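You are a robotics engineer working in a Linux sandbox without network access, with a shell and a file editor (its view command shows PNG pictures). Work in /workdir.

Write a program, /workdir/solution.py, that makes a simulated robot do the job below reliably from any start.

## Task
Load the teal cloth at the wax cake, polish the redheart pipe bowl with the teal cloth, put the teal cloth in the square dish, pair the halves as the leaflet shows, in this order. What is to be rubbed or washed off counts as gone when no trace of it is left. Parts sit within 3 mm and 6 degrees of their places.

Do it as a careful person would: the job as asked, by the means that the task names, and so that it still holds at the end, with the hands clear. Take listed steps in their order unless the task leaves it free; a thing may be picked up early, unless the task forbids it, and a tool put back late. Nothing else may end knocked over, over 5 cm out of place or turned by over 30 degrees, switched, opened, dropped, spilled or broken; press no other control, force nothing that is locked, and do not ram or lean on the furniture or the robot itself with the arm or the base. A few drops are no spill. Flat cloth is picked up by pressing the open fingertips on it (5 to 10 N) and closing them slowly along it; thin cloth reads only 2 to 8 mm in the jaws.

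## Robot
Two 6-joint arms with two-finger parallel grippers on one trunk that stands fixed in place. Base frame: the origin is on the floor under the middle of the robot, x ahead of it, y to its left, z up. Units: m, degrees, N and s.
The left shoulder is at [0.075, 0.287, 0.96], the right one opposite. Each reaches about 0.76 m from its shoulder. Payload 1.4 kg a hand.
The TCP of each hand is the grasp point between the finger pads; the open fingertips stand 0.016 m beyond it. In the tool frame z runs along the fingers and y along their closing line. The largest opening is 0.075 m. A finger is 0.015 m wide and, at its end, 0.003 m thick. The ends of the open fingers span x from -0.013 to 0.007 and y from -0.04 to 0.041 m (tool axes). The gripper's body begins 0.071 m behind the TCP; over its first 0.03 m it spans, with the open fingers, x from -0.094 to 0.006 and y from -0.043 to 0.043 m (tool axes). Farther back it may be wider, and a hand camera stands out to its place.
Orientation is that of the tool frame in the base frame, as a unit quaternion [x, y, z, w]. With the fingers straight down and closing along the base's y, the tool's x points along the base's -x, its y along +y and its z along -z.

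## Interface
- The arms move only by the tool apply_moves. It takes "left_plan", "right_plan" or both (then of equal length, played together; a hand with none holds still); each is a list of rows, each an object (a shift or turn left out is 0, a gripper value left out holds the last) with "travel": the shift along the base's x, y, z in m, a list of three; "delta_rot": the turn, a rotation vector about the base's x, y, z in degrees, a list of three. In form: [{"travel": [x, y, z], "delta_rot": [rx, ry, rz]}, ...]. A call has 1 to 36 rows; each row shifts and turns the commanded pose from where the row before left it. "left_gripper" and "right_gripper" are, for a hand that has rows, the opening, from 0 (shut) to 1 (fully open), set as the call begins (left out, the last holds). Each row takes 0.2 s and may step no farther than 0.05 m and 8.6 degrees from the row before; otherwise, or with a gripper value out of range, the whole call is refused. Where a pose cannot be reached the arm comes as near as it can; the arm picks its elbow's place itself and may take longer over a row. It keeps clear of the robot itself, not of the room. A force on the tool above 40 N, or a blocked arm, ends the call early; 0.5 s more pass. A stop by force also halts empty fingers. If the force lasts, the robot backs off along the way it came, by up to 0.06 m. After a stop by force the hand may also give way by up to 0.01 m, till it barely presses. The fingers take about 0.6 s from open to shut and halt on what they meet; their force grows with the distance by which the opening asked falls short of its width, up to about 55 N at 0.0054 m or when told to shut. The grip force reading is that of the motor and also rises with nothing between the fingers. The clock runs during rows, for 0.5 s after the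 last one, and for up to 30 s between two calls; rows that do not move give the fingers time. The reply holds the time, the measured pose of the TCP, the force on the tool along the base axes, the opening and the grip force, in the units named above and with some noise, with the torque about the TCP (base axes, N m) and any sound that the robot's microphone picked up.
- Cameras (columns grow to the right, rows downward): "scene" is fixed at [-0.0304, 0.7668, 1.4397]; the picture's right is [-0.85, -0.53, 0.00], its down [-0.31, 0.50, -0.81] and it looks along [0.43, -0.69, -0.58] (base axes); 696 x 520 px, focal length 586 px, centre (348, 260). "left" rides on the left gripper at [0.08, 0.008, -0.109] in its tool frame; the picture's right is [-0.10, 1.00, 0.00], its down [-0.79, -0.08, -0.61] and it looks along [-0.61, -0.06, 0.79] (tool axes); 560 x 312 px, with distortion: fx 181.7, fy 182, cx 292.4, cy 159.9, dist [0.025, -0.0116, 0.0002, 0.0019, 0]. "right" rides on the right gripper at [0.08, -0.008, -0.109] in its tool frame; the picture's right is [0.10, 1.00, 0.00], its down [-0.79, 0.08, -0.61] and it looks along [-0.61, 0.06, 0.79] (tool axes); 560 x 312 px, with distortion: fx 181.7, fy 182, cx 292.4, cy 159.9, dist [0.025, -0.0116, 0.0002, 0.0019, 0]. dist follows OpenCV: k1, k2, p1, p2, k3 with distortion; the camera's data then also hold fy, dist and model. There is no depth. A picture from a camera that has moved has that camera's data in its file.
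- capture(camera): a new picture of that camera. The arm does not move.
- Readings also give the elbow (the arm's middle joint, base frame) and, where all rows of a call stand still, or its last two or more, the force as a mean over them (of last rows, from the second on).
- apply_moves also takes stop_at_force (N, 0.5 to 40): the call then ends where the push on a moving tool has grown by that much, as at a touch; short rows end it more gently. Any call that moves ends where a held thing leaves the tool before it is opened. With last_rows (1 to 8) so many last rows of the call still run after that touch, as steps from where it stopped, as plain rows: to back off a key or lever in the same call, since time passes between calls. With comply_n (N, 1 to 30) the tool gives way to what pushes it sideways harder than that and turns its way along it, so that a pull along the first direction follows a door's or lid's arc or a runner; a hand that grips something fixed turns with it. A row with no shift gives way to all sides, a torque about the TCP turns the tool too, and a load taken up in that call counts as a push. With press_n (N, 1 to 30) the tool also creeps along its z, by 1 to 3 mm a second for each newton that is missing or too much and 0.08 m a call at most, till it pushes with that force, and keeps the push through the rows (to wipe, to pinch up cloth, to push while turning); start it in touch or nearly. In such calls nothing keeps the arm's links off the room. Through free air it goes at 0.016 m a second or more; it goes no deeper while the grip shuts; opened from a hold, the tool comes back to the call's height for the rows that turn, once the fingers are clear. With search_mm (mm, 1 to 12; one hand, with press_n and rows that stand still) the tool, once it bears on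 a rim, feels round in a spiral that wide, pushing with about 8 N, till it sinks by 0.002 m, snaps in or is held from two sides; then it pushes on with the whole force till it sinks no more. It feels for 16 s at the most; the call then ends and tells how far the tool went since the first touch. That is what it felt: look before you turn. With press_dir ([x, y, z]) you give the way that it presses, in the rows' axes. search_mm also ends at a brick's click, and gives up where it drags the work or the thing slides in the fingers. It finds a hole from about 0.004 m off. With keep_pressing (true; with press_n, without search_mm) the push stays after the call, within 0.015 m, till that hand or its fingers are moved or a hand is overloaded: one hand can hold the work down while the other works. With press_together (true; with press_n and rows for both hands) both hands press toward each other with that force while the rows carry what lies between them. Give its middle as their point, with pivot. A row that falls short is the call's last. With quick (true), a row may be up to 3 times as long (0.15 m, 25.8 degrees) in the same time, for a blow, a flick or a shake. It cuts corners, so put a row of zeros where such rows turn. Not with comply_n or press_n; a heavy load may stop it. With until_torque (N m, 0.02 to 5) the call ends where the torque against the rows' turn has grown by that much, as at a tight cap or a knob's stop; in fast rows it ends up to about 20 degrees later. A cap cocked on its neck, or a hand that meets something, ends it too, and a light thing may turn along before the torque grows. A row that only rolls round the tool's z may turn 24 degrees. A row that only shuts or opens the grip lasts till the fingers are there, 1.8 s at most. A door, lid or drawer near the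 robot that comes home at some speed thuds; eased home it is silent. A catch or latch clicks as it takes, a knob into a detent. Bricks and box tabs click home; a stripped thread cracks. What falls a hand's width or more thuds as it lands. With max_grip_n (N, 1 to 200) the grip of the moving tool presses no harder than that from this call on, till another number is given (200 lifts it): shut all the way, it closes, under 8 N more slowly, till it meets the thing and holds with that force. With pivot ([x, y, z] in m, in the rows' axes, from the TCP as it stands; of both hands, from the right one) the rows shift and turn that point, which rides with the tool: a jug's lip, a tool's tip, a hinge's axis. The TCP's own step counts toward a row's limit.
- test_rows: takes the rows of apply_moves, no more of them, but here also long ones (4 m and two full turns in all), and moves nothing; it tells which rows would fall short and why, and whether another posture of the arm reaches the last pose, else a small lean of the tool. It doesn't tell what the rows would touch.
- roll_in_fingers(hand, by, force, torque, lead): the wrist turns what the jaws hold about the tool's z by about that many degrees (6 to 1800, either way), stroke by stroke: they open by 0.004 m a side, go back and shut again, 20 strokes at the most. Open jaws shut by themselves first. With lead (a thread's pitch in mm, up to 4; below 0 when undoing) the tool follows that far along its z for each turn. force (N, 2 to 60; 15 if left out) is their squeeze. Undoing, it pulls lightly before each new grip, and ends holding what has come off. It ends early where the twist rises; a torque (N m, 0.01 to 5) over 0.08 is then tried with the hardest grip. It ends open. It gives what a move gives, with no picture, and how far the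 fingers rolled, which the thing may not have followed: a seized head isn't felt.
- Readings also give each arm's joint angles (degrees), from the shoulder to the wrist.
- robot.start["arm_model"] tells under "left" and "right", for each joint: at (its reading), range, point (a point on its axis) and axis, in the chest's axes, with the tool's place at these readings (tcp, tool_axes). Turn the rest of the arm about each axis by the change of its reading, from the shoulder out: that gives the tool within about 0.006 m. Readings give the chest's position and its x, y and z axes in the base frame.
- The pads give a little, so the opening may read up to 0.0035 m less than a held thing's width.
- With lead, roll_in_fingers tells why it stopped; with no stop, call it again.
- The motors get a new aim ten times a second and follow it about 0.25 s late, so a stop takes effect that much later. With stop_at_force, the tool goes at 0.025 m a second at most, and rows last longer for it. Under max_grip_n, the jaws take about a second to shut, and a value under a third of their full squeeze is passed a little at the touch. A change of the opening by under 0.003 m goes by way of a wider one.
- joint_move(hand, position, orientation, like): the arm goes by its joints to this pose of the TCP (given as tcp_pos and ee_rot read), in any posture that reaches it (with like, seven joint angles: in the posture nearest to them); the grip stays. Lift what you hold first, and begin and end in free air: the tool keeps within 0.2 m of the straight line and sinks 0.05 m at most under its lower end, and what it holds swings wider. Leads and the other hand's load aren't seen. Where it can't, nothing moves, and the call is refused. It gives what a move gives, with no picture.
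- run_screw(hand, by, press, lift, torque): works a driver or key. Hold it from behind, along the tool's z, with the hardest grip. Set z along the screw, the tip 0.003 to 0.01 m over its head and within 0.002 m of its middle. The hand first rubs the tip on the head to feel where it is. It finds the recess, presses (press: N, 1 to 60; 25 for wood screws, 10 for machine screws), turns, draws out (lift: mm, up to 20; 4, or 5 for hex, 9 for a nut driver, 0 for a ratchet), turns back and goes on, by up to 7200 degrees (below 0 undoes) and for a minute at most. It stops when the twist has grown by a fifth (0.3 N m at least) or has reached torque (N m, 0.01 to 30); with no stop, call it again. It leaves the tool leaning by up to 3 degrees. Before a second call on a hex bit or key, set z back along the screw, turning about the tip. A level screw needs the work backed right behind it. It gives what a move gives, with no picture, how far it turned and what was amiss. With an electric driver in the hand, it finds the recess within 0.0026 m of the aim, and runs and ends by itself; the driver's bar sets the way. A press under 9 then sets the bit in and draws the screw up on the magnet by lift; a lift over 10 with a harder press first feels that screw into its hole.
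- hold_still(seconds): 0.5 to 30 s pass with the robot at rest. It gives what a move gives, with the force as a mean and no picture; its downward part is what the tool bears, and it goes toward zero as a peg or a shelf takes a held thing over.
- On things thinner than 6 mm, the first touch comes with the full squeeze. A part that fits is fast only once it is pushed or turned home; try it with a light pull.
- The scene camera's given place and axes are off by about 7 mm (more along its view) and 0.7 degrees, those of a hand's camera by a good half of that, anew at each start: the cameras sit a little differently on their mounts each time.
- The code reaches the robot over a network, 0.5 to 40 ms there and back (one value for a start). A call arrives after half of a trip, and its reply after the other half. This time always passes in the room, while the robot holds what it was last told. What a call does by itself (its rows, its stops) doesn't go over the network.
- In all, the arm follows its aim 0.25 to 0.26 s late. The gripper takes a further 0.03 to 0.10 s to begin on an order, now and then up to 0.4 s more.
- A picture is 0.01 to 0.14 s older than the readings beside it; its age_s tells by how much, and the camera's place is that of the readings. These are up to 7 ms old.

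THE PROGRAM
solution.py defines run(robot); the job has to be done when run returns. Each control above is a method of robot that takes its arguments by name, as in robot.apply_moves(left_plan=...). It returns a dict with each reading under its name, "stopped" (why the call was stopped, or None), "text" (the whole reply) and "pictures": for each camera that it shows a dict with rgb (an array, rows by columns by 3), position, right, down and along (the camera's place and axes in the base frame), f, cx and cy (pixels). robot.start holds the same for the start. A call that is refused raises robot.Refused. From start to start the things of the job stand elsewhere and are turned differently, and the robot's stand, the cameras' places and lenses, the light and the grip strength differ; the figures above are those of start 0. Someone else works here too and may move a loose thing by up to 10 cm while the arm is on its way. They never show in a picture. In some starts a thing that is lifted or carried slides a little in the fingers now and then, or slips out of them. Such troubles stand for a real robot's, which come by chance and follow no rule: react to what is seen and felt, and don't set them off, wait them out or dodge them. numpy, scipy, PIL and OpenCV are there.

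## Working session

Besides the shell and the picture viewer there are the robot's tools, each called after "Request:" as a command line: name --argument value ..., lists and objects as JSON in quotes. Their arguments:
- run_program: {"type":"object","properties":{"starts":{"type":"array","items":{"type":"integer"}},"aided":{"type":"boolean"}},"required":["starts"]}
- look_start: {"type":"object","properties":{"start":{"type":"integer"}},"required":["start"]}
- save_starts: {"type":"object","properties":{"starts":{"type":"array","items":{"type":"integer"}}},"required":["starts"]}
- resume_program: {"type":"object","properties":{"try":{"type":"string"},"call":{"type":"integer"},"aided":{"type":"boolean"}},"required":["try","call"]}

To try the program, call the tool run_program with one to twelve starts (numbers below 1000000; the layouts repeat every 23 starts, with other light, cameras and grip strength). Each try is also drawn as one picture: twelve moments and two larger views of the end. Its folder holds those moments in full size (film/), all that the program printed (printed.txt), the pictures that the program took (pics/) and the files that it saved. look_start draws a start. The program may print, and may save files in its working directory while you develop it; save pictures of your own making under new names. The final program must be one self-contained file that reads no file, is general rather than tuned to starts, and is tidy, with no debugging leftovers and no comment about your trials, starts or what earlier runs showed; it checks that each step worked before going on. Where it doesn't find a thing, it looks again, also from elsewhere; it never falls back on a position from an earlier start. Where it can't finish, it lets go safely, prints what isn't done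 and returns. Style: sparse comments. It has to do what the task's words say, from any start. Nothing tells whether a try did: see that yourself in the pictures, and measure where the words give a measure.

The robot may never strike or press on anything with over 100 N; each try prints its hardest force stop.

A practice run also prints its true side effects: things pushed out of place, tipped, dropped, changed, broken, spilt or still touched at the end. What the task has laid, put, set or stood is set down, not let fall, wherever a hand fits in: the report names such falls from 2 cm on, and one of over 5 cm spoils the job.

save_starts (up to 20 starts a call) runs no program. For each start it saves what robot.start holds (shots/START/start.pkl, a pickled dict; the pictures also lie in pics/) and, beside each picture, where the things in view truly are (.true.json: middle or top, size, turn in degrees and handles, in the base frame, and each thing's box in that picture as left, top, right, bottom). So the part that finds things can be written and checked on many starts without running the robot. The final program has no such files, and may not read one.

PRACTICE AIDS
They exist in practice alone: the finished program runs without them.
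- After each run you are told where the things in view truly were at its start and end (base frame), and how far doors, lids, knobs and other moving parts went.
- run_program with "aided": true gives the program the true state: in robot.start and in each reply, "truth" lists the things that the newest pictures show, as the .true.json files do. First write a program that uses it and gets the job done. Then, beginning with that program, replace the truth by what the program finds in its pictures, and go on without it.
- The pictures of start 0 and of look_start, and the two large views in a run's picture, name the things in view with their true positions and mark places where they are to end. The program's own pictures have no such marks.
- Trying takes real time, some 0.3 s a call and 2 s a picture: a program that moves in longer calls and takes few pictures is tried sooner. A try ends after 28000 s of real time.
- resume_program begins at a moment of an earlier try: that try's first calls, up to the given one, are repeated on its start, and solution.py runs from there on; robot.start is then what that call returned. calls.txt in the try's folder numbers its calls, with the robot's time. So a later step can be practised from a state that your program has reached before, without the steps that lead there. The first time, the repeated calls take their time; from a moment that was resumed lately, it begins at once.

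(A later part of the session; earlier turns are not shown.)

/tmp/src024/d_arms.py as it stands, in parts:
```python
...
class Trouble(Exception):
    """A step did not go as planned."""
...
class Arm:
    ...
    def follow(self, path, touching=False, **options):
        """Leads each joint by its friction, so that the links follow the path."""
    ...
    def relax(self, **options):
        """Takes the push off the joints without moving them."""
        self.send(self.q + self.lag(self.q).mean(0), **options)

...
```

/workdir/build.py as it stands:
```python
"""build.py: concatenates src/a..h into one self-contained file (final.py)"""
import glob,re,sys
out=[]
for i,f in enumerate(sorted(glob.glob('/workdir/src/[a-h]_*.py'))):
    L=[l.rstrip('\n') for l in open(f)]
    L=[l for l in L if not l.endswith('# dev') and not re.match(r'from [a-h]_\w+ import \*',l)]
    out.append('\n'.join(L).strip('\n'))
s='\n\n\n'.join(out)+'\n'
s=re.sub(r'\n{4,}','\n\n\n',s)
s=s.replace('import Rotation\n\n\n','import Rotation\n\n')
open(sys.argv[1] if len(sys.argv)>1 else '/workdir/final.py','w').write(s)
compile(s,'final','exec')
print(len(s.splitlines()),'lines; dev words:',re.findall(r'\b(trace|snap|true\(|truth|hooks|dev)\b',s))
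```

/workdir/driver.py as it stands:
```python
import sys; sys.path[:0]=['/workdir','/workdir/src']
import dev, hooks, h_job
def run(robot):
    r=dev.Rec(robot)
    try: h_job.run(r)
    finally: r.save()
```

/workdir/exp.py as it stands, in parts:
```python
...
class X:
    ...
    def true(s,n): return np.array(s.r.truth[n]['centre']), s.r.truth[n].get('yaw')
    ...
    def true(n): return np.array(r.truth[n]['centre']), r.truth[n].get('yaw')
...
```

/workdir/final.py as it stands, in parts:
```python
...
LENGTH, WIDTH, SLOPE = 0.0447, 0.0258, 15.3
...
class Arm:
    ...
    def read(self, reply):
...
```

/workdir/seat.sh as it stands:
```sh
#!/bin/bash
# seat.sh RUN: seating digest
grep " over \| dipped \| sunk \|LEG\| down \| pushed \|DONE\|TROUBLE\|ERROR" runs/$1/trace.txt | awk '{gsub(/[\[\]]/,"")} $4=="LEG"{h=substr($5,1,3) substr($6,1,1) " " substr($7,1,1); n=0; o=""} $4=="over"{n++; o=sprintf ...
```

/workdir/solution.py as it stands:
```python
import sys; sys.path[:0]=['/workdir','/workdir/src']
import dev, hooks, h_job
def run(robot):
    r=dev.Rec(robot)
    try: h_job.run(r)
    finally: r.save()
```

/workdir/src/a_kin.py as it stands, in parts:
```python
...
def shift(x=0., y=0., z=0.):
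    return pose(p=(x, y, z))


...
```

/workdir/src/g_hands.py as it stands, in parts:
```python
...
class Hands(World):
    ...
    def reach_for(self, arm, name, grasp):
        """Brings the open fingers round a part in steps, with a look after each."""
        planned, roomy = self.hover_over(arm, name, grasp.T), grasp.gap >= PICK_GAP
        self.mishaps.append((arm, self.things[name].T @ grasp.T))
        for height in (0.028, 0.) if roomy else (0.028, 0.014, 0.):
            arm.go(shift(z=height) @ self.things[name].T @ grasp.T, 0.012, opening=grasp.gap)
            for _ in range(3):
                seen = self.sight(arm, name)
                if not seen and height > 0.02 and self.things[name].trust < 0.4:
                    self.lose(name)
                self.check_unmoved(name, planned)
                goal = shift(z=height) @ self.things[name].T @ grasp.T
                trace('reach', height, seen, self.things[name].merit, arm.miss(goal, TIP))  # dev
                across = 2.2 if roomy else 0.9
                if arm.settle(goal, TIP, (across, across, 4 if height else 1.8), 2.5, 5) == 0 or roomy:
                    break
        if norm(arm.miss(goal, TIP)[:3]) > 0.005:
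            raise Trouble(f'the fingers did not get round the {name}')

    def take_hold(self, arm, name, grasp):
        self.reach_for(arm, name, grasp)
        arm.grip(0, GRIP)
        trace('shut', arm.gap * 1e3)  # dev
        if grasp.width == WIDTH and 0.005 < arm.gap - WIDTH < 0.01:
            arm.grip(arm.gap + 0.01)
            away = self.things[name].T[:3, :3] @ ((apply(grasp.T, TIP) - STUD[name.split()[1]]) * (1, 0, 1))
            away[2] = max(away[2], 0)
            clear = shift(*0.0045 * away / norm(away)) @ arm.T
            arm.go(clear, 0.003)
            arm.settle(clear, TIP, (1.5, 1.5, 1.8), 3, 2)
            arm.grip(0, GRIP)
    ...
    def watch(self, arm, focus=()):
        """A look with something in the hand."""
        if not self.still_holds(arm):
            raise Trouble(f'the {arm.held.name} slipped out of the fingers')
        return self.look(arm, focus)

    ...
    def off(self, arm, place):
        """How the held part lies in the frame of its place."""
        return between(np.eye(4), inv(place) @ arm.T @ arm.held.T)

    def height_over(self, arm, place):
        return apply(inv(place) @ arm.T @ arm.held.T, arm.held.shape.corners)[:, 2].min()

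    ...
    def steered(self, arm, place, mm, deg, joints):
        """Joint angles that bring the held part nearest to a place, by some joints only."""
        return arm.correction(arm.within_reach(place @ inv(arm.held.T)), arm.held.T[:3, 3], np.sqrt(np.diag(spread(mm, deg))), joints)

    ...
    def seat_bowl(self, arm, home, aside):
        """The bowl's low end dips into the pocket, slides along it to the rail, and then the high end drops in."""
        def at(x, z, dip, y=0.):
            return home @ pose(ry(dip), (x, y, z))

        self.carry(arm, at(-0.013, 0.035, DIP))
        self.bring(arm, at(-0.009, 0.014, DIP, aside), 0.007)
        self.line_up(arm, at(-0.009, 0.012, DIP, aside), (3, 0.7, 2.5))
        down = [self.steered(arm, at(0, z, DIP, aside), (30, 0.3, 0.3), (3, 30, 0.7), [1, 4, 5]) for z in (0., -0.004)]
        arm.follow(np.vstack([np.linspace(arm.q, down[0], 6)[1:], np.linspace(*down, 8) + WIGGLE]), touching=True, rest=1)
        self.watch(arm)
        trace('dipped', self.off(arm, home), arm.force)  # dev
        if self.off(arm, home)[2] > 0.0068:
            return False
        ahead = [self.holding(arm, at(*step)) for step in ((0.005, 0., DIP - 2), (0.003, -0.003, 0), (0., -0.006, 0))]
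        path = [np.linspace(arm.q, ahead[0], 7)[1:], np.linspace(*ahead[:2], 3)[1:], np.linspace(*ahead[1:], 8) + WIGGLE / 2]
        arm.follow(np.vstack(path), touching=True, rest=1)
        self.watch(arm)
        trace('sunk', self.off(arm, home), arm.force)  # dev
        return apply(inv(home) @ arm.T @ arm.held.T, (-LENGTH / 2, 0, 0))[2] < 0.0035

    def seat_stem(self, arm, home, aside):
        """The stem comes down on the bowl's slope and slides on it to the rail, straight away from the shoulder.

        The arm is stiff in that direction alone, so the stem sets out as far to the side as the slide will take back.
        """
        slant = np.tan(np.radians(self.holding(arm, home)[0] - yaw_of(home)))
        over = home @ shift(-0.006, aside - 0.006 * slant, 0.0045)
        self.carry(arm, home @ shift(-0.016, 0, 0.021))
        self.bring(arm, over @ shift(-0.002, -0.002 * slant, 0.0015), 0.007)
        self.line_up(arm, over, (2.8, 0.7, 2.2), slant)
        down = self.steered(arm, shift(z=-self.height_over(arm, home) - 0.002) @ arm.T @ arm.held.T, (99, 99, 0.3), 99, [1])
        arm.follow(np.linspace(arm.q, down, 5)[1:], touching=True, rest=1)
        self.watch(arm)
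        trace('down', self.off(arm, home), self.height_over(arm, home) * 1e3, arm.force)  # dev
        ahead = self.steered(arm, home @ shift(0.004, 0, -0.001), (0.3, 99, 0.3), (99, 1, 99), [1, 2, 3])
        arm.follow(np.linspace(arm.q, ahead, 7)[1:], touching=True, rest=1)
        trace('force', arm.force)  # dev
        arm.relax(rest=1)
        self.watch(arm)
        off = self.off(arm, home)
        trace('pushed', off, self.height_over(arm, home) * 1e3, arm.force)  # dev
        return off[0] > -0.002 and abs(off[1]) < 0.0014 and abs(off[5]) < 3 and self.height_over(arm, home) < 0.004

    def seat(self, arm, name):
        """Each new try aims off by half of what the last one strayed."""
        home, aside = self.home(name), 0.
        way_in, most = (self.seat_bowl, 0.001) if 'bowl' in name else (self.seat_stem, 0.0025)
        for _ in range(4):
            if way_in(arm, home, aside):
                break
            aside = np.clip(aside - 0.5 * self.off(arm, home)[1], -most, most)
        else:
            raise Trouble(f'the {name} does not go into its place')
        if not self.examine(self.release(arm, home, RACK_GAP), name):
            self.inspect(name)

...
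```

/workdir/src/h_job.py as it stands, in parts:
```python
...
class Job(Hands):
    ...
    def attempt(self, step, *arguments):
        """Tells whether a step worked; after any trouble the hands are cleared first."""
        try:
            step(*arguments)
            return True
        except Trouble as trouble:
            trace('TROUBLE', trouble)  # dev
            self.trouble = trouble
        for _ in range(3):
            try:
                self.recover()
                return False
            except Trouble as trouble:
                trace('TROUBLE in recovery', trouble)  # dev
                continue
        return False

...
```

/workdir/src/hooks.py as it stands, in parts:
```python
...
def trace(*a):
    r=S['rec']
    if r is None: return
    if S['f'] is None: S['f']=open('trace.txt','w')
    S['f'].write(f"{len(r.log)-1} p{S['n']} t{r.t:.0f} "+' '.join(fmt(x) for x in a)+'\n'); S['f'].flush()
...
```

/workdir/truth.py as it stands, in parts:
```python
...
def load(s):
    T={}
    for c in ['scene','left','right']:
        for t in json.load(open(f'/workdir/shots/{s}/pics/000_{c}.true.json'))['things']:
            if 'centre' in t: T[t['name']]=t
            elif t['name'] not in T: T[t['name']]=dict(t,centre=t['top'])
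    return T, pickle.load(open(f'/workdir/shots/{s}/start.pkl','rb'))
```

```bash
cd /workdir && ls runs | tail -12 && ls runs/026_start8 && head -c 1200 runs/026_start8/calls.txt && echo && cat truth.py && ls shots/5 shots/5/* | head -20 && python - <<'E'
import json,glob
f=sorted(glob.glob('/workdir/shots/5/**/*scene*.true.json',recursive=True))[0]
d=json.load(open(f))
for t in (d if isinstance(d,list) else d.get('things',d)): print(str(t)[:230])
E
nproc; free -g
```

```text
022_start12
023_start0
023_start3
024_start35
024_start40
024_start41
024_start45
025_start0
025_start14
026_start45
026_start8
027_start45
calls.txt
film
film.png
log.pkl
pics
printed.txt
snaps.pkl.gz
solution.py
trace.txt
1 1.5 s joint_move
2 2.5 s joint_move
3 5.5 s apply_moves
4 8.5 s apply_moves
5 8.5 s capture
6 11.9 s apply_moves
7 16.0 s apply_moves
8 16.0 s capture
9 16.1 s capture
10 20.7 s apply_moves
11 20.7 s capture
12 24.4 s apply_moves
13 24.4 s capture
14 28.9 s apply_moves
15 28.9 s capture
16 32.5 s apply_moves
17 32.5 s capture
18 37.3 s apply_moves
19 37.3 s capture
20 40.3 s apply_moves
21 40.3 s capture
22 45.6 s apply_moves
23 48.7 s apply_moves
24 48.7 s capture
25 48.8 s capture
26 52.4 s apply_moves
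27 52.4 s capture
28 55.6 s apply_moves
29 55.6 s capture
30 59.0 s apply_moves
31 59.0 s capture
32 62.8 s apply_moves
33 62.8 s capture
34 67.5 s apply_moves
35 67.5 s capture
36 70.8 s apply_moves
37 70.8 s capture
38 76.0 s apply_moves
39 76.0 s capture
40 79.0 s apply_moves
41 79.0 s capture
42 82.0 s apply_moves
43 82.0 s capture
44 84.0 s apply_moves
45 86.5 s apply_moves
46 86.5 s capture
47 89.5 s apply_moves
48 93.5 s apply_moves
49 93.5 s capture
50 96.5 s apply_moves
51 96.5 s capture
52 98.6 s apply_moves
53 99.5 s apply_moves
54 99.5 s capture
55 101.3 s apply_moves
56 101.3 s capture
57 106.0 s apply_moves
58 106.0 s capture
59 109.3 s apply_moves
60 111.8 s apply_
import json, pickle, numpy as np
def load(s):
    T={}
    for c in ['scene','left','right']:
        for t in json.load(open(f'/workdir/shots/{s}/pics/000_{c}.true.json'))['things']:
            if 'centre' in t: T[t['name']]=t
            elif t['name'] not in T: T[t['name']]=dict(t,centre=t['top'])
    return T, pickle.load(open(f'/workdir/shots/{s}/start.pkl','rb'))
shots/5/start.pkl

shots/5:
pics
start.pkl

shots/5/pics:
000_left.json
000_left.png
000_left.true.json
000_right.json
000_right.png
000_right.true.json
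000_scene.json
000_scene.png
000_scene.true.json
{'name': 'teal cloth', 'centre': [0.455, -0.098, 0.742], 'corners': [[0.417, -0.15, 0.742], [0.501, -0.144, 0.742], [0.492, -0.045, 0.742], [0.408, -0.051, 0.742]], 'top_z': 0.745, 'own_corners': [[0.408, -0.051, 0.742], [0.417, -
{'name': 'wax cake', 'centre': [0.282, -0.156, 0.755], 'size': [0.05, 0.075, 0.03], 'yaw': 162.0, 'tilt': 0, 'foot_top_z': [0.74, 0.77], 'box': [301, 327, 329, 360]}
{'name': 'redheart pipe bowl', 'centre': [0.544, -0.351, 0.757], 'size': [0.045, 0.034, 0.035], 'yaw': 111.0, 'tilt': 0, 'foot_top_z': [0.74, 0.775], 'box': [445, 340, 469, 361]}
{'name': 'square dish', 'top': [0.257, -0.294, 0.744], 'size': [0.11, 0.09], 'yaw': -76.0}
{'name': 'boxwood pipe bowl', 'centre': [0.452, 0.14, 0.757], 'size': [0.045, 0.034, 0.035], 'yaw': -42.0, 'tilt': 0, 'foot_top_z': [0.74, 0.775], 'box': [303, 247, 321, 264]}
{'name': 'boxwood pipe stem', 'centre': [0.408, -0.331, 0.745], 'size': [0.045, 0.034, 0.022], 'yaw': 28.0, 'tilt': 15, 'foot_top_z': [0.728, 0.761], 'box': [394, 359, 414, 380]}
{'name': 'purpleheart pipe bowl', 'centre': [0.294, 0.263, 0.757], 'size': [0.045, 0.034, 0.035], 'yaw': -7.0, 'tilt': 0, 'foot_top_z': [0.74, 0.775], 'box': [229, 246, 239, 262]}
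{'name': 'purpleheart pipe stem', 'centre': [0.655, -0.194, 0.745], 'size': [0.045, 0.034, 0.022], 'yaw': -36.0, 'tilt': 15, 'foot_top_z': [0.728, 0.761], 'box': [440, 291, 460, 304]}
{'name': 'holly pipe bowl', 'centre': [0.535, 0.289, 0.757], 'size': [0.045, 0.034, 0.035], 'yaw': -135.0, 'tilt': 0, 'foot_top_z': [0.74, 0.775], 'box': [304, 211, 317, 231]}
{'name': 'holly pipe stem', 'centre': [0.46, -0.185, 0.745], 'size': [0.045, 0.034, 0.022], 'yaw': 25.0, 'tilt': 15, 'foot_top_z': [0.728, 0.761], 'box': [375, 314, 394, 334]}
{'name': 'ebony pipe bowl', 'centre': [0.379, 0.141, 0.757], 'size': [0.045, 0.034, 0.035], 'yaw': -63.0, 'tilt': 0, 'foot_top_z': [0.74, 0.775], 'box': [278, 254, 298, 275]}
{'name': 'ebony pipe stem', 'centre': [0.662, -0.308, 0.745], 'size': [0.045, 0.034, 0.022], 'yaw': 15.0, 'tilt': 15, 'foot_top_z': [0.728, 0.761], 'box': [473, 313, 492, 332]}
{'name': 'redheart pipe stem', 'centre': [0.483, -0.257, 0.745], 'size': [0.045, 0.034, 0.022], 'yaw': 23.0, 'tilt': 15, 'foot_top_z': [0.728, 0.761], 'box': [401, 328, 420, 348]}
{'name': 'square dish', 'centre': [0.257, -0.294, 0.748], 'size': [0.125, 0.105, 0.016], 'yaw': -76.0, 'tilt': 0, 'foot_top_z': [0.74, 0.756], 'box': [307, 360, 373, 412]}
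{'name': 'small drill bush', 'centre': [0.425, 0.431, 0.758], 'size': [0.016, 0.016, 0.022], 'yaw': -90.0, 'tilt': 0, 'foot_top_z': [0.747, 0.769]}
{'name': 'small drill bush', 'centre': [0.425, 0.389, 0.758], 'size': [0.016, 0.016, 0.022], 'yaw': -90.0, 'tilt': 0, 'foot_top_z': [0.747, 0.769]}
2
               total        used        free      shared  buff/cache   available
Mem:               3           0           3           0           0           3
Swap:              0           0           0
```

```bash
cd /workdir && python - <<'E'
import re
p='src/h_job.py'; s=open(p).read()
s=s.replace("""            trace('TROUBLE', trouble)  # dev
            self.trouble = trouble
""","""            trace('TROUBLE', trouble)  # dev
            print(f'Setback: {trouble}.')
            self.trouble = trouble
""")
s=s.replace("""            except Trouble as trouble:
                trace('TROUBLE in recovery', trouble)  # dev
                continue
""","""            except Trouble as trouble:
                trace('TROUBLE in recovery', trouble)  # dev
                print(f'Setback while clearing the hands: {trouble}.')
""")
open(p,'w').write(s)
E
python build.py && cp final.py solution.py && python -m pyflakes final.py 2>&1 | head; grep -n "#" final.py | head -20
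```

```text
2203 lines; dev words: ['trace', 'trace']
python3.13: No module named pyflakes
16:# Joints: azimuth, shoulder, elbow, wrist pitch, wrist yaw, roll; signed alike for both arms.
557:# Degrees by which a joint's command leads its link on the way down and up, and half the play between motor and link.
562:# With the elbow straighter than this, the arm steers badly and its force reading soars.
647:        # The pose is read more finely than the joints are.
1526:        # Leaning far over, the fingers touch with their smooth backs instead of their pads.
```

Request:
run_program --starts '[28,33]'

```text
start 28: the program ran to its end; ended at 1085 s after 665 calls; force stops 0; side effects: none; picture: runs/028_start28/film.png
truly, at the start (base frame, m): teal cloth middle [0.455, -0.098, 0.742], its own corners [[0.408, -0.051, 0.742], [0.417, -0.15, 0.742], [0.501, -0.144, 0.742], [0.492, -0.045, 0.742]], 100% lying open; wax cake middle [0.282, -0.156, 0.755], turned 162.0 degrees; redheart pipe bowl middle [0.544, -0.351, 0.757], turned 111.0 degrees; square dish top [0.257, -0.294, 0.744], turned -76.0 degrees; boxwood pipe bowl middle [0.452, 0.14, 0.757], turned -42.0 degrees; boxwood pipe stem middle [0.408, -0.331, 0.745], turned 28.0 degrees; purpleheart pipe bowl middle [0.294, 0.263, 0.757], turned -7.0 degrees; purpleheart pipe stem middle [0.655, -0.194, 0.745], turned -36.0 degrees; holly pipe bowl middle [0.535, 0.289, 0.757], turned -135.0 degrees; holly pipe stem middle [0.46, -0.185, 0.745], turned 25.0 degrees; ebony pipe bowl middle [0.379, 0.141, 0.757], turned -63.0 degrees; ebony pipe stem middle [0.662, -0.308, 0.745], turned 15.0 degrees; redheart pipe stem middle [0.483, -0.257, 0.745], turned 23.0 degrees; square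 dish middle [0.257, -0.294, 0.748], turned -76.0 degrees; small drill bush middle [0.425, 0.431, 0.758], turned -90.0 degrees; small drill bush middle [0.425, 0.389, 0.758], turned -90.0 degrees
truly, at the end (base frame, m): teal cloth middle [0.251, -0.296, 0.756], its own corners [[0.226, -0.264, 0.746], [0.207, -0.27, 0.746], [0.241, -0.347, 0.746], [0.272, -0.335, 0.745]], 51% lying open; wax cake middle [0.282, -0.156, 0.755], turned 162.0 degrees; redheart pipe bowl middle [0.585, -0.114, 0.767], turned 0.0 degrees; square dish top [0.257, -0.294, 0.744], turned -76.0 degrees; boxwood pipe bowl middle [0.585, 0.133, 0.767], turned 0.0 degrees; boxwood pipe stem middle [0.586, 0.133, 0.783], turned 0.0 degrees; purpleheart pipe bowl middle [0.585, 0.071, 0.767], turned 0.0 degrees; purpleheart pipe stem middle [0.585, 0.071, 0.784], turned 0.0 degrees; holly pipe bowl middle [0.585, 0.01, 0.767], turned 0.0 degrees; holly pipe stem middle [0.586, 0.008, 0.783], turned 0.0 degrees; ebony pipe bowl middle [0.585, -0.052, 0.767], turned 0.0 degrees; ebony pipe stem middle [0.585, -0.052, 0.784], turned 0.0 degrees; redheart pipe stem middle [0.585, -0.115, 0.784], turned 0.0 degrees; square dish middle [0.257, -0.294, 0.748], turned -76.0 degrees; small drill bush middle [0.425, 0.389, 0.758], turned -90.0 degrees; small drill bush middle [0.425, 0.431, 0.758], turned -90.0 degrees
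Setback: the left arm was stopped: stopped in row 8 (left hand): the held thing left the tool; the commanded pose is now the measured one.
Setback: the holly stem does not go into its place.
Done.

start 33: the program ran to its end; ended at 873 s after 525 calls; force stops 0; side effects: none; picture: runs/028_start33/film.png
truly, at the start (base frame, m): teal cloth middle [0.455, -0.098, 0.742], its own corners [[0.408, -0.051, 0.742], [0.417, -0.15, 0.742], [0.501, -0.144, 0.742], [0.492, -0.045, 0.742]], 100% lying open; wax cake middle [0.325, -0.091, 0.755], turned -18.0 degrees; redheart pipe bowl middle [0.293, -0.444, 0.757], turned 136.0 degrees; square dish top [0.282, -0.328, 0.744], turned -99.0 degrees; boxwood pipe bowl middle [0.474, 0.133, 0.757], turned 129.0 degrees; boxwood pipe stem middle [0.419, -0.233, 0.745], turned 40.0 degrees; purpleheart pipe bowl middle [0.42, 0.216, 0.757], turned 36.0 degrees; purpleheart pipe stem middle [0.595, -0.204, 0.745], turned -17.0 degrees; holly pipe bowl middle [0.587, 0.254, 0.757], turned 42.0 degrees; holly pipe stem middle [0.507, -0.201, 0.745], turned -7.0 degrees; ebony pipe bowl middle [0.382, 0.055, 0.757], turned -146.0 degrees; ebony pipe stem middle [0.682, -0.305, 0.745], turned 4.0 degrees; redheart pipe stem middle [0.612, -0.296, 0.745], turned 21.0 degrees; square dish middle [0.282, -0.328, 0.748], turned -99.0 degrees; small drill bush middle [0.425, 0.389, 0.758], turned -90.0 degrees
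truly, at the end (base frame, m): teal cloth middle [0.289, -0.331, 0.756], its own corners [[0.27, -0.375, 0.746], [0.318, -0.373, 0.746], [0.323, -0.289, 0.746], [0.295, -0.295, 0.745]], 56% lying open; wax cake middle [0.325, -0.091, 0.755], turned -18.0 degrees; redheart pipe bowl middle [0.585, -0.114, 0.767], turned 0.0 degrees; square dish top [0.282, -0.328, 0.744], turned -99.0 degrees; boxwood pipe bowl middle [0.585, 0.134, 0.767], turned 0.0 degrees; boxwood pipe stem middle [0.586, 0.133, 0.783], turned 0.0 degrees; purpleheart pipe bowl middle [0.585, 0.072, 0.767], turned 0.0 degrees; purpleheart pipe stem middle [0.585, 0.071, 0.784], turned 0.0 degrees; holly pipe bowl middle [0.585, 0.01, 0.767], turned 0.0 degrees; holly pipe stem middle [0.585, 0.011, 0.783], turned 0.0 degrees; ebony pipe bowl middle [0.585, -0.052, 0.767], turned 0.0 degrees; ebony pipe stem middle [0.582, -0.053, 0.785], turned 0.0 degrees; redheart pipe stem middle [0.585, -0.114, 0.783], turned 1.0 degrees; square dish middle [0.282, -0.328, 0.748], turned -99.0 degrees; small drill bush middle [0.425, 0.389, 0.758], turned -90.0 degrees; small drill bush middle [0.425, 0.431, 0.758], turned -90.0 degrees
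Done.
```

```bash
cd /workdir && cp solution.py old/baseline028.py
ls runs/028_start33/pics | wc -l; ls runs/028_start33/film; cat sn.py crop.py
```

```text
394
00_0s.png
01_40s.png
02_69s.png
03_114s.png
04_147s.png
05_215s.png
06_269s.png
07_373s.png
08_465s.png
09_638s.png
10_748s.png
11_873s.png
"""sn.py RUN picture-numbers [cols scale crop]: overlays of the program's own fits"""
from vis import *
import gzip,pickle
def snaps(run):
    d=sorted(glob.glob(f'/workdir/runs/{run}') or glob.glob(f'/workdir/runs/{run}*'))[0]
    return dev.load(run),pickle.load(gzip.open(d+'/snaps.pkl.gz'))
def view_of(log,s):
    v=View(dev.pic(log[s['call']][2]['pictures'][s['arm']])); v.T=s['T']; v.hidden=np.unpackbits(s['hidden']).reshape(v.hidden.shape)>0; return v
def overlay(log,s,k,scale=1,crop=None,marks=True):
    v=view_of(log,s); B=[Body(SHAPES['rack'],s['rack'])]; B[0].support=1
    for n,(T,su,m,t) in s['things'].items():
        b=Body(SHAPES[n.split()[-1]],T); b.support=float(n in s['fresh']); B.append(b)
    if s['held']:
        b=Body(SHAPES[s['held'][0].split()[-1]],s['held'][1]); b.support=s['held'][2]; B.append(b); v.hidden[:]=False
    im=draw(v,B if marks else [],scale,crop,B,mask=False); cv2.putText(im,f"p{k} {s['arm'][0]} {s['score']:.2f}",(4,18),0,.6,(0,0,255),2); return im
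if __name__=='__main__':
    a=sys.argv; log,S=snaps(a[1]); crop=eval(a[5]) if len(a)>5 else None
    save([overlay(log,S[abs(k)-1],abs(k),float(a[4]) if len(a)>4 else 1,crop,k>0) for k in eval(a[2])],int(a[3]) if len(a)>3 else 3)
"""crop.py RUN name "[pics]" scale : crops round a thing"""
from sn import *
log,S=snaps(sys.argv[1]); n=sys.argv[2].replace('_',' '); ims=[]
for k in eval(sys.argv[3]):
    s=S[k-1]; v=view_of(log,s)
    if n not in s['things']: continue
    u=np.clip(v.project(apply(s['things'][n][0],(0,0,.014))).astype(int),40,v.size-41)
    im=cv2.resize(v.rgb[u[1]-40:u[1]+40,u[0]-40:u[0]+40,::-1].astype(np.uint8),None,fx=3,fy=3,interpolation=cv2.INTER_CUBIC)
    cv2.putText(im,f"p{k} {s['things'][n][2]:.2f}",(4,18),0,.6,(0,0,255),2); ims.append(im)
save(ims,6)
```

View /workdir/runs/028_start33/film.png

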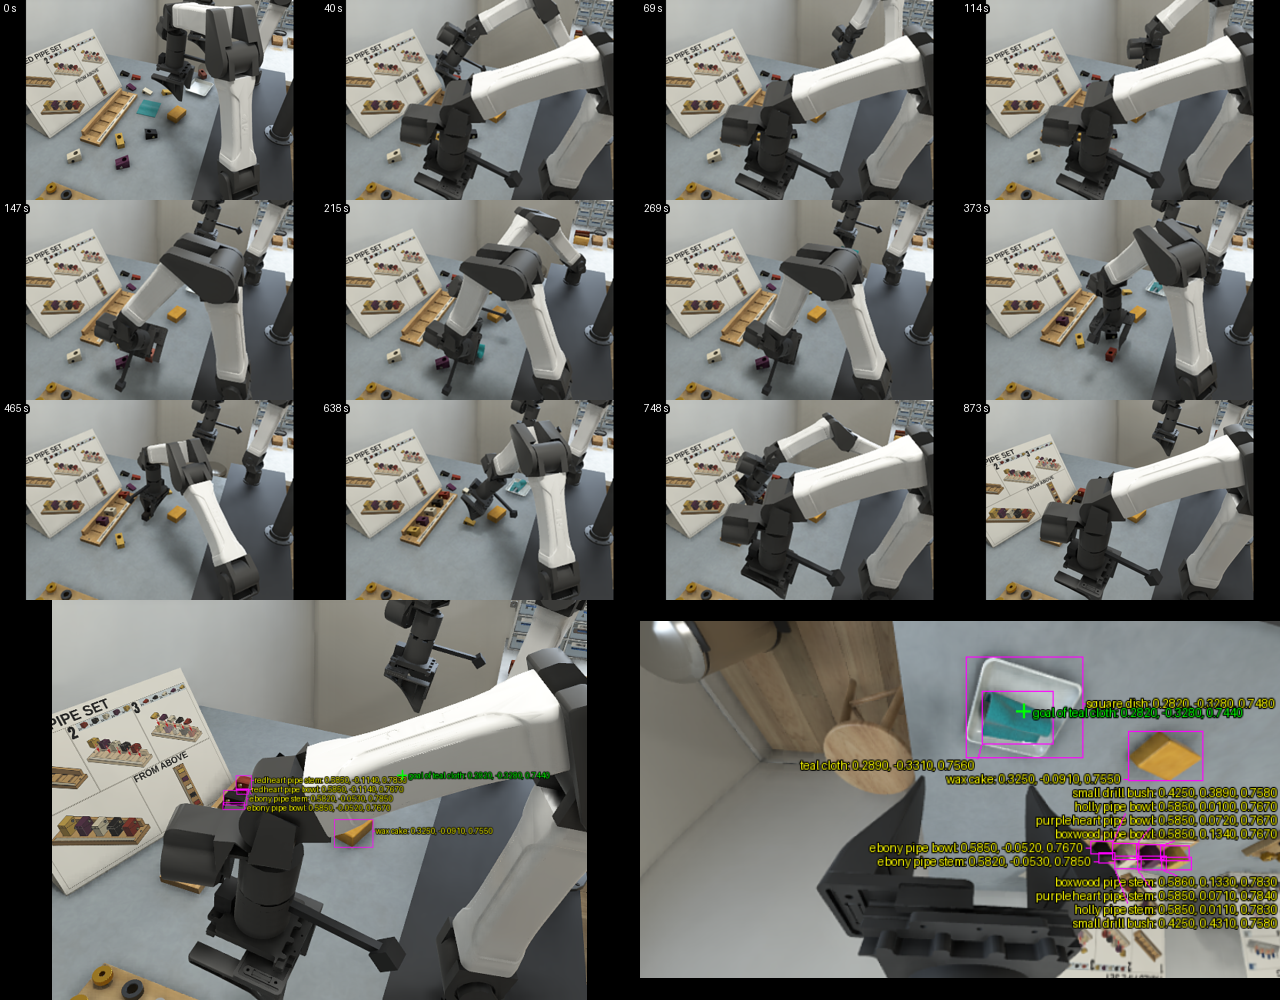

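```bash
cd /workdir && for r in 026_start45 026_start8; do ./seat.sh $r | grep -E "^...s " ; done; grep -h "examine.*stem" runs/026_start*/trace.txt | sed 's/TRUE/T/' | cut -c1-140; ls runs/028_start33/pics | tail -20 | tr '\n' ' '
```

```text
purs l p87 n2 x-0.5 y0.4 s-0.34 | x-6.6 y3.1 z1.3 | x1.0 y0.5 z0.5 T 0.0, 63.0, 44.0
hols l p106 n3 x0.4 y0.3 s-0.49 | x-5.4 y4.0 z0.1 | x3.5 y0.0 z0.2 T 0.0, 0.0, 44.0
ebos r p119 n4 x-2.1 y-2.3 s0.67 | x-4.8 y-6.0 z-0.1 | x2.3 y-1.7 z0.9
ebos r p126 n4 x0.1 y0.2 s0.67 | x-7.7 y-5.0 z-0.2 | x2.4 y1.2 z0.9 T 0.0, -62.0, 43.0
reds r p138 n4 x-0.6 y-0.2 s0.51 | x-6.9 y-4.1 z0.2 | x1.1 y-0.5 z0.2 T 0.0, -125.0, 44.0
hols l p311 n3 x-0.6 y1.0 s-0.50 | x-7.1 y4.5 z0.5 | x-0.2 y1.1 z0.4 T 0.0, 0.0, 43.0
reds r p324 n4 x-0.8 y-0.5 s0.53 | x-6.7 y-3.9 z0.6 | x2.0 y0.2 z0.6 T 0.0, -124.0, 43.0
purs l p334 n2 x-1.0 y0.4 s-0.35 | x-7.0 y2.8 z-0.2 | x0.0 y0.2 z-0.2 T 0.0, 62.0, 43.0
boxs l p109 n2 x0.3 y0.3 s-0.38 | x-5.3 y2.8 z0.5 | x0.2 y0.9 z0.5 T 0.0, 125.0, 43.0
purs l p127 n1 x-1.6 y0.4 s-0.50 | x-7.4 y4.3 z0.0 | x1.9 y0.0 z-0.1 T 1.0, 61.0, 43.0
hols r p138 n3 x-0.7 y-0.5 s0.70 | x-5.8 y-6.3 z0.5 | x0.5 y-2.1 z0.6
hols r p144 n3 x-1.7 y-1.5 s0.69 | x-7.7 y-4.9 z1.0 | x0.5 y0.5 z0.6 T 0.0, 1.0, 43.0
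ebos r p156 n4 x0.8 y0.4 s0.53 | x-5.1 y-3.7 z0.3 | x1.7 y-0.1 z0.5 T 0.0, -63.0, 43.0
reds r p167 n3 x-0.7 y-0.2 s0.38 | x-6.2 y-2.8 z-0.1 | x2.9 y0.3 z-0.2 T 0.0, -124.0, 43.0
hols l p182 n4 x-0.9 y1.8 s-0.67 | x-7.6 y3.9 z-0.0 | x-0.1 y-1.2 z0.5 T 1.0, -2.0, 43.0
reds r p192 n2 x-0.4 y-0.3 s0.37 | x-5.1 y-2.1 z3.0 | x2.3 y0.2 z0.1 T 0.0, -124.0, 43.0
purs l p201 n1 x-1.9 y1.5 s-0.52 | x-8.1 y5.3 z1.9 | x-0.3 y1.8 z0.3
purs l p206 n2 x-0.1 y0.7 s-0.52 | x-6.0 y3.3 z2.0 | x-0.2 y0.8 z0.2 T 0.0, 62.0, 43.0
228 p89 t417 examine purpleheart stem [1.9 0.6 -0.1 -0.0 0.0 -0.4] 0.70 0.70 T [0.0, 63.0, 44.0] 0.0 0
280 p108 t510 examine holly stem [0.0 0.1 0.2 -0.0 -0.1 -0.5] 0.70 0.70 T [0.0, 0.0, 44.0] 0.0 0
334 p128 t593 examine ebony stem [1.7 0.9 -0.2 -0.1 -0.0 -0.1] 0.76 0.76 T [0.0, -62.0, 43.0] 0.0 0
363 p140 t645 examine redheart stem [1.6 -0.5 -0.0 0.0 0.0 0.2] 0.89 0.89 T [0.0, -125.0, 44.0] 0.0 0
931 p313 t1794 examine holly stem [-0.3 1.3 0.3 -0.0 0.0 -0.1] 0.69 0.69 T [0.0, 0.0, 43.0] 0.0 0
966 p326 t1849 examine redheart stem [1.7 0.4 0.2 -0.0 -0.3 0.3] 0.88 0.88 T [0.0, -124.0, 43.0] 0.0 0
996 p336 t1897 examine purpleheart stem [1.4 -0.2 0.1 -0.0 -0.0 -0.1] 0.71 0.71 T [0.0, 62.0, 43.0] -1.0 0
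287 p111 t554 examine boxwood stem [0.3 1.0 0.3 -0.1 -0.0 -0.2] 0.82 0.82 T [0.0, 125.0, 43.0] 0.0 0
338 p129 t650 examine purpleheart stem [1.5 -0.5 -0.0 0.0 -0.0 -1.1] 0.79 0.79 T [1.0, 61.0, 43.0] 0.0 0
388 p146 t730 examine holly stem [-1.4 0.7 0.3 -0.0 -0.2 1.4] 0.53 0.53 T [0.0, 1.0, 43.0] 1.0 0
418 p158 t778 examine ebony stem [2.3 0.1 -0.3 -0.1 0.1 -0.3] 0.85 0.85 T [0.0, -63.0, 43.0] 0.0 0
445 p169 t833 examine redheart stem [1.3 0.5 -0.0 -0.0 0.0 0.9] 0.87 0.87 T [0.0, -124.0, 43.0] 1.0 0
447 p170 t836 examine boxwood stem [0.8 0.6 0.0 0.1 0.1 -0.4] 0.92 0.92 T [0.0, 125.0, 43.0] 0.0 0
447 p170 t836 examine purpleheart stem [0.4 -0.8 0.0 0.1 0.1 0.4] 0.65 0.65 T [1.0, 61.0, 43.0] 0.0 0
447 p170 t836 examine holly stem [0.7 1.7 0.1 0.0 0.1 1.4] 0.77 0.77 T [0.0, 1.0, 43.0] 1.0 0
447 p170 t836 examine ebony stem [1.9 -0.4 -0.1 0.0 0.2 0.5] 0.67 0.67 T [0.0, -63.0, 43.0] 0.0 0
447 p170 t836 examine redheart stem [1.0 0.8 0.0 -0.0 0.0 -0.2] 0.83 0.83 T [0.0, -124.0, 43.0] 1.0 0
484 p184 t896 examine holly stem [-1.1 -1.2 0.2 0.0 -0.1 -0.7] 0.76 0.76 T [1.0, -2.0, 43.0] 0.0 0
510 p194 t946 examine redheart stem [1.7 0.4 -0.1 -0.0 -0.0 -0.1] 0.90 0.90 T [0.0, -124.0, 43.0] 0.0 0
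548 p208 t1011 examine purpleheart stem [1.2 0.7 -0.1 0.0 0.1 0.2] 0.79 0.79 T [0.0, 62.0, 43.0] 0.0 0
544_right.json 544_right.png 554_right.json 554_right.png 557_right.json 557_right.png 559_right.json 559_right.png 562_right.json 562_right.png 564_right.json 564_right.png 567_right.json 567_right.png 570_right.json 570_right.png 572_right.json 572_right.png 575_left.json 575_left.png 
```

```bash
cd /workdir && cat > near.py <<'E'
"""near.py RUN x y [r] : lists pictures whose fingertips are near a point (clean runs)"""
import sys,json,glob,os,numpy as np
def pics(run):
    out=[]
    for f in sorted(glob.glob(f'/workdir/runs/{run}/pics/*.json'),key=lambda f:int(os.path.basename(f).split('_')[0])):
        d=json.load(open(f))
        if 'scene' in f: continue
        R=np.column_stack([d['right'],d['down'],d['along']]); s=1 if 'left' in f else -1
        M=np.column_stack([(-.1*s,1,0),(-.79,-.08*s,-.61),(-.61,-.06*s,.79)])
        Rt=R@M.T; p=np.array(d['position'])-Rt@(.08,.008*s,-.109)
        out.append((os.path.basename(f)[:-5],p,Rt,d))
    return out
if __name__=='__main__':
    x,y=map(float,sys.argv[2:4]); r=float(sys.argv[4]) if len(sys.argv)>4 else .04
    for n,p,R,d in pics(sys.argv[1]):
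        if np.hypot(p[0]-x,p[1]-y)<r: print(n,np.round(p*1e3).astype(int).tolist(),round(np.degrees(np.arccos(-R[2,2]))),end=' | ')
E
cat > mont.py <<'E'
"""mont.py RUN "names" cols scale crop(l,t,r,b): plain montage -> v/a.jpg"""
import sys,glob,cv2,numpy as np
run,names,cols,scale=sys.argv[1],sys.argv[2].split(),int(sys.argv[3]),float(sys.argv[4]); crop=eval(sys.argv[5]) if len(sys.argv)>5 else None
ims=[]
for n in names:
    f=glob.glob(f'/workdir/runs/{run}/pics/{int(n):03d}_*.png')[0]; im=cv2.imread(f)
    if crop: im=im[crop[1]:crop[3],crop[0]:crop[2]]
    im=cv2.resize(im,None,fx=scale,fy=scale,interpolation=cv2.INTER_CUBIC); cv2.putText(im,n,(4,18),0,.6,(0,0,255),2); ims.append(im)
ims+=[ims[0]*0]*(-len(ims)%cols)
cv2.imwrite('/workdir/v/a.jpg',np.vstack([np.hstack(ims[i:i+cols]) for i in range(0,len(ims),cols)]))
E
python near.py 028_start33 0.575 -0.052 0.045
```

```text
316_right [557, -44, 817] 51 | 318_right [564, -48, 798] 51 | 321_right [568, -47, 800] 51 | 323_right [568, -49, 800] 52 | 325_right [564, -45, 789] 50 | 327_right [571, -43, 785] 58 | 331_right [573, -45, 812] 58 | 526_right [554, -45, 829] 36 | 528_right [559, -54, 811] 34 | 530_right [560, -53, 812] 35 | 532_right [559, -52, 810] 34 | 535_right [569, -47, 808] 35 | 538_right [569, -47, 838] 35 | 572_right [557, -56, 849] 24 | 
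```

```bash
cd /workdir && ls runs/028_start33/pics | grep png | tail -32 | tr '\n' ' '; python mont.py 028_start33 "530 532 535 538 572 575" 3 3 "(220,110,380,250)"
```

```text
486_right.png 488_right.png 491_right.png 493_right.png 497_right.png 499_right.png 501_right.png 504_right.png 507_right.png 510_left.png 513_right.png 515_right.png 517_right.png 523_right.png 526_right.png 528_right.png 530_right.png 532_right.png 535_right.png 538_right.png 540_right.png 542_right.png 544_right.png 554_right.png 557_right.png 559_right.png 562_right.png 564_right.png 567_right.png 570_right.png 572_right.png 575_left.png 
```

View /workdir/v/a.jpg

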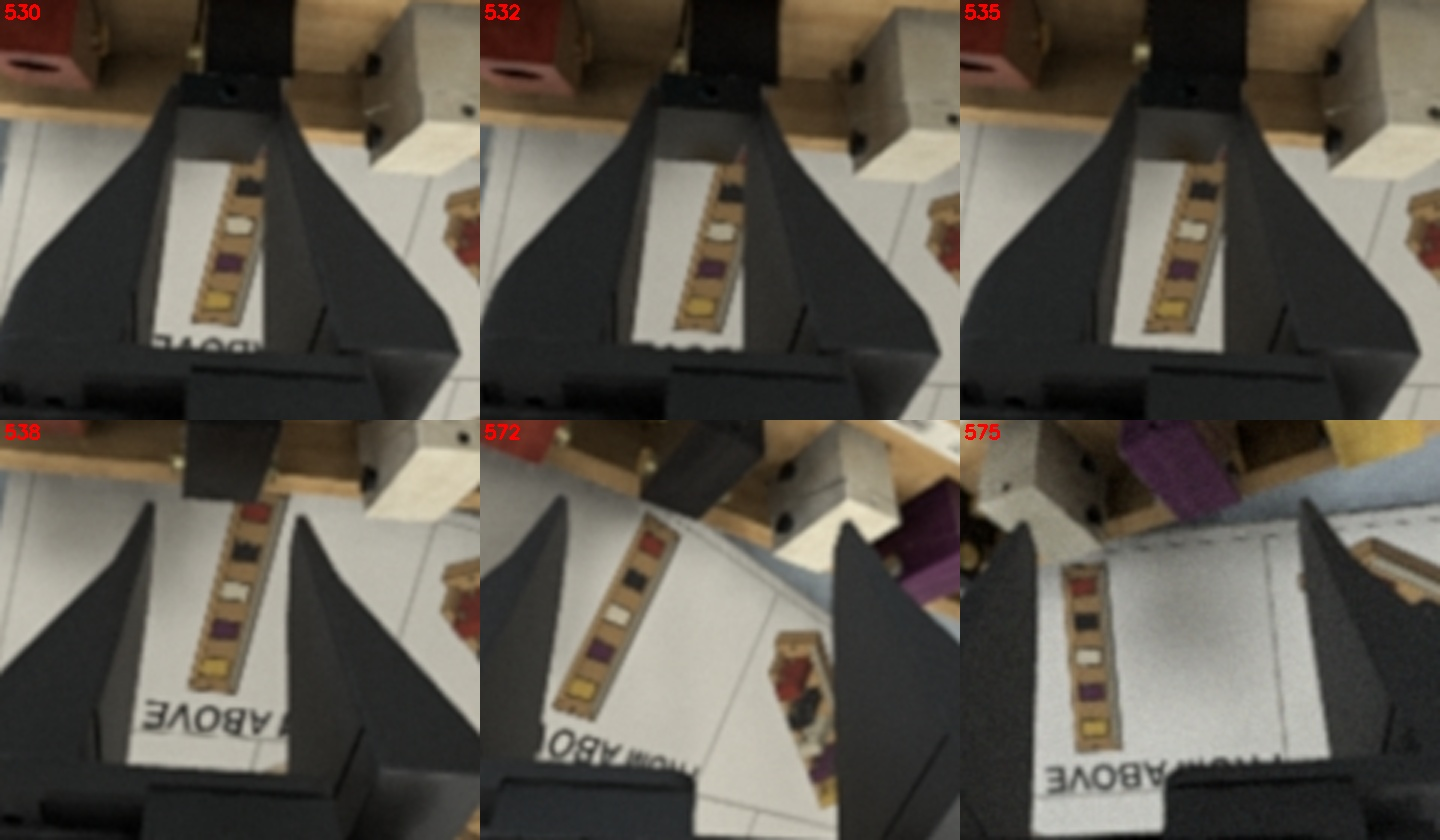

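```bash
cd /workdir && grep -h " force " runs/026_start*/trace.txt | awk '{printf "%s %s %s | ",$5,$6,$7}'; echo; python - <<'E'
p='src/g_hands.py'; s=open(p).read()
old=s[s.index("        ahead = self.steered(arm, home @ shift(0.004, 0, -0.001)"):s.index("        else:\n            raise Trouble(f'the {name} does not go into its place')")]
new='''        for _ in range(3):
            beyond = max(self.off(arm, home)[0], 0) + 0.006
            ahead = self.steered(arm, home @ shift(beyond, 0, -0.001), (0.3, 99, 0.3), (99, 1, 99), [1, 2, 3])
            arm.follow(np.linspace(arm.q, ahead, 7)[1:], touching=True, rest=1)
            trace('force', arm.force)  # dev
            arm.relax(rest=1)
            self.watch(arm)
            x, y, _, _, _, yaw = self.off(arm, home)
            trace('pushed', self.off(arm, home), self.height_over(arm, home) * 1e3, arm.force)  # dev
            if x < beyond - 0.003:
                break
        arm.held.T = arm.held.T @ shift(-max(x, 0))
        return x > -0.002 and abs(y) < 0.0014 and abs(yaw) < 3 and self.height_over(arm, home) < 0.004, y - slant * max(x, 0)

    def seat(self, arm, name):
        """Each new try aims off by half of what the last one strayed."""
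        home, aside = self.home(name), 0.
        way_in, most = (self.seat_bowl, 0.001) if 'bowl' in name else (self.seat_stem, 0.0025)
        for _ in range(4):
            seated, strayed = way_in(arm, home, aside)
            if seated:
                break
            aside = np.clip(aside - 0.5 * strayed, -most, most)
'''
s=s.replace(old,new)
s=s.replace("""        if self.off(arm, home)[2] > 0.0068:
            return False
""","""        if self.off(arm, home)[2] > 0.0068:
            return False, self.off(arm, home)[1]
""")
s=s.replace("(-LENGTH / 2, 0, 0))[2] < 0.0035\n","(-LENGTH / 2, 0, 0))[2] < 0.0035, self.off(arm, home)[1]\n")
s=s.replace('''slides on it to the rail, straight away from the shoulder.
''','''slides on it, straight away from the shoulder, till the rail holds it back.
''')
open(p,'w').write(s)
E
cp driver.py solution.py; python build.py; cat t7.py x_far.py; python - <<'E'
import sys; sys.path[:0]=['/workdir']
import truth,numpy as np
for s in range(23):
    T,_=truth.load(s); c=T['teal cloth']['centre']
    far=[(n.replace(' pipe',''),t['centre'][:2],t['yaw']) for n,t in T.items() if 'pipe' in n and t['centre'][0]>.665]
    print(s,'rack',round(c[0]+.13,3),round(c[1]+.108,3),far)
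E
```

```text
[-14.8 5.0 1.3] | [-13.8 6.6 -0.1] | [13.6 8.6 -0.4] | [-17.1 -10.5 2.9] | [-16.6 -8.7 0.8] | the left arm | the left arm | [-14.5 6.9 3.0] | [-9.7 -4.9 1.7] | [-15.1 4.8 3.4] | [-13.6 4.4 3.6] | [-14.5 9.2 0.9] | [-15.1 -10.3 1.5] | [-13.8 -11.4 2.3] | [-6.2 -3.8 2.5] | [-15.8 -5.9 1.9] | [-15.5 10.7 2.6] | [-15.9 -5.8 1.6] | [-13.8 6.9 2.6] | [-14.7 7.0 2.3] | 
2209 lines; dev words: ['trace', 'trace']
from t2 import *
def show(w,n,tag):
    p=Planner(w,[n]); k=n.split()[1]; b=w.things[n]; r=Planner(w,[n,n.replace('stem','bowl')]).route_home(k,b.T,w.home(n)).cost
    if r<45: return f'{tag}:ok'
    o=p.pull(k,b)
    if not o: return f'{tag}:--'
    arm,g,way=o; G=b.T@g.T
    return f"{tag}:e{arm.joints(G)[2]:.0f}t{np.degrees(np.arccos(-G[2,2])):.0f}c{g.cost:.0f}"
for s,n in ((11,'boxwood bowl'),(12,'purpleheart stem'),(19,'holly bowl'),(22,'boxwood bowl')):
    w,T=fake_world(s); t=time.time(); print(s,w.things[n].middle,yaw_of(w.things[n].T),show(w,n,''),time.time()-t)
w,T=fake_world(22)
for n in ('boxwood bowl','boxwood stem'):
  for g in PARTS:
    if g!=n: w.things[g].T=w.home(g)
  for x in (.72,.74,.76,.775,.79):
    o=[]
    for yaw in range(0,181,20):
        w.things[n].T=on_table(x,.33,yaw); o.append(show(w,n,yaw))
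    print(n,round(x-.06,3),' '.join(o))
import sys; sys.path[:0]=['/workdir','/workdir/src']
import dev, hooks
from h_job import *
def run(robot):
    st=dict(robot.start); pics={}
    for c in ('scene','left','right'):
        o=robot.capture(camera=c); pics.update(o['pictures'])
    st=dict(robot.hold_still(seconds=.5)); st['pictures']=pics; st['truth']=o.get('truth',[]); robot.start=st
    r=dev.Rec(robot); r.first['teal cloth']={'centre':[.455,-.048,.742]}
    try:
        j=Job(r); j.begin()
        any(j.attempt(j.pair,'boxwood bowl') for _ in range(3))
    except Exception:
        trace('ERROR', __import__('traceback').format_exc())
    finally: r.save()
0 rack 0.585 0.11 []
1 rack 0.635 0.06 [('purpleheart stem', [0.675, -0.145], 10.0), ('ebony stem', [0.667, -0.25], 9.0)]
2 rack 0.635 0.01 [('holly bowl', [0.746, 0.256], 11.0), ('ebony stem', [0.685, -0.301], -25.0)]
3 rack 0.585 0.11 [('ebony stem', [0.681, -0.127], 26.0)]
4 rack 0.585 0.06 []
5 rack 0.585 0.01 []
6 rack 0.635 -0.04 [('holly bowl', [0.711, 0.235], -70.0), ('ebony stem', [0.697, -0.371], -21.0)]
7 rack 0.585 0.11 []
8 rack 0.585 0.01 [('ebony stem', [0.689, -0.307], 10.0)]
9 rack 0.585 0.01 [('holly bowl', [0.701, 0.33], -48.0), ('ebony stem', [0.681, -0.255], -7.0)]
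10 rack 0.585 0.01 [('ebony stem', [0.682, -0.306], 4.0)]
11 rack 0.635 0.01 [('boxwood bowl', [0.773, 0.238], 22.0)]
12 rack 0.635 0.16 [('purpleheart stem', [0.737, 0.016], -2.0), ('redheart stem', [0.689, -0.088], 1.0)]
13 rack 0.585 0.06 []
14 rack 0.585 -0.04 []
15 rack 0.585 0.01 [('ebony stem', [0.691, -0.239], -38.0)]
16 rack 0.585 0.01 [('ebony stem', [0.701, -0.279], -24.0)]
17 rack 0.585 0.06 []
18 rack 0.585 0.06 [('ebony stem', [0.672, -0.209], -18.0)]
19 rack 0.585 0.11 [('holly bowl', [0.77, 0.352], 179.0)]
20 rack 0.635 -0.04 [('ebony stem', [0.724, -0.26], 5.0)]
21 rack 0.635 0.06 [('ebony stem', [0.694, -0.26], 1.0)]
22 rack 0.585 0.06 [('boxwood bowl', [0.724, 0.236], -174.0)]
```

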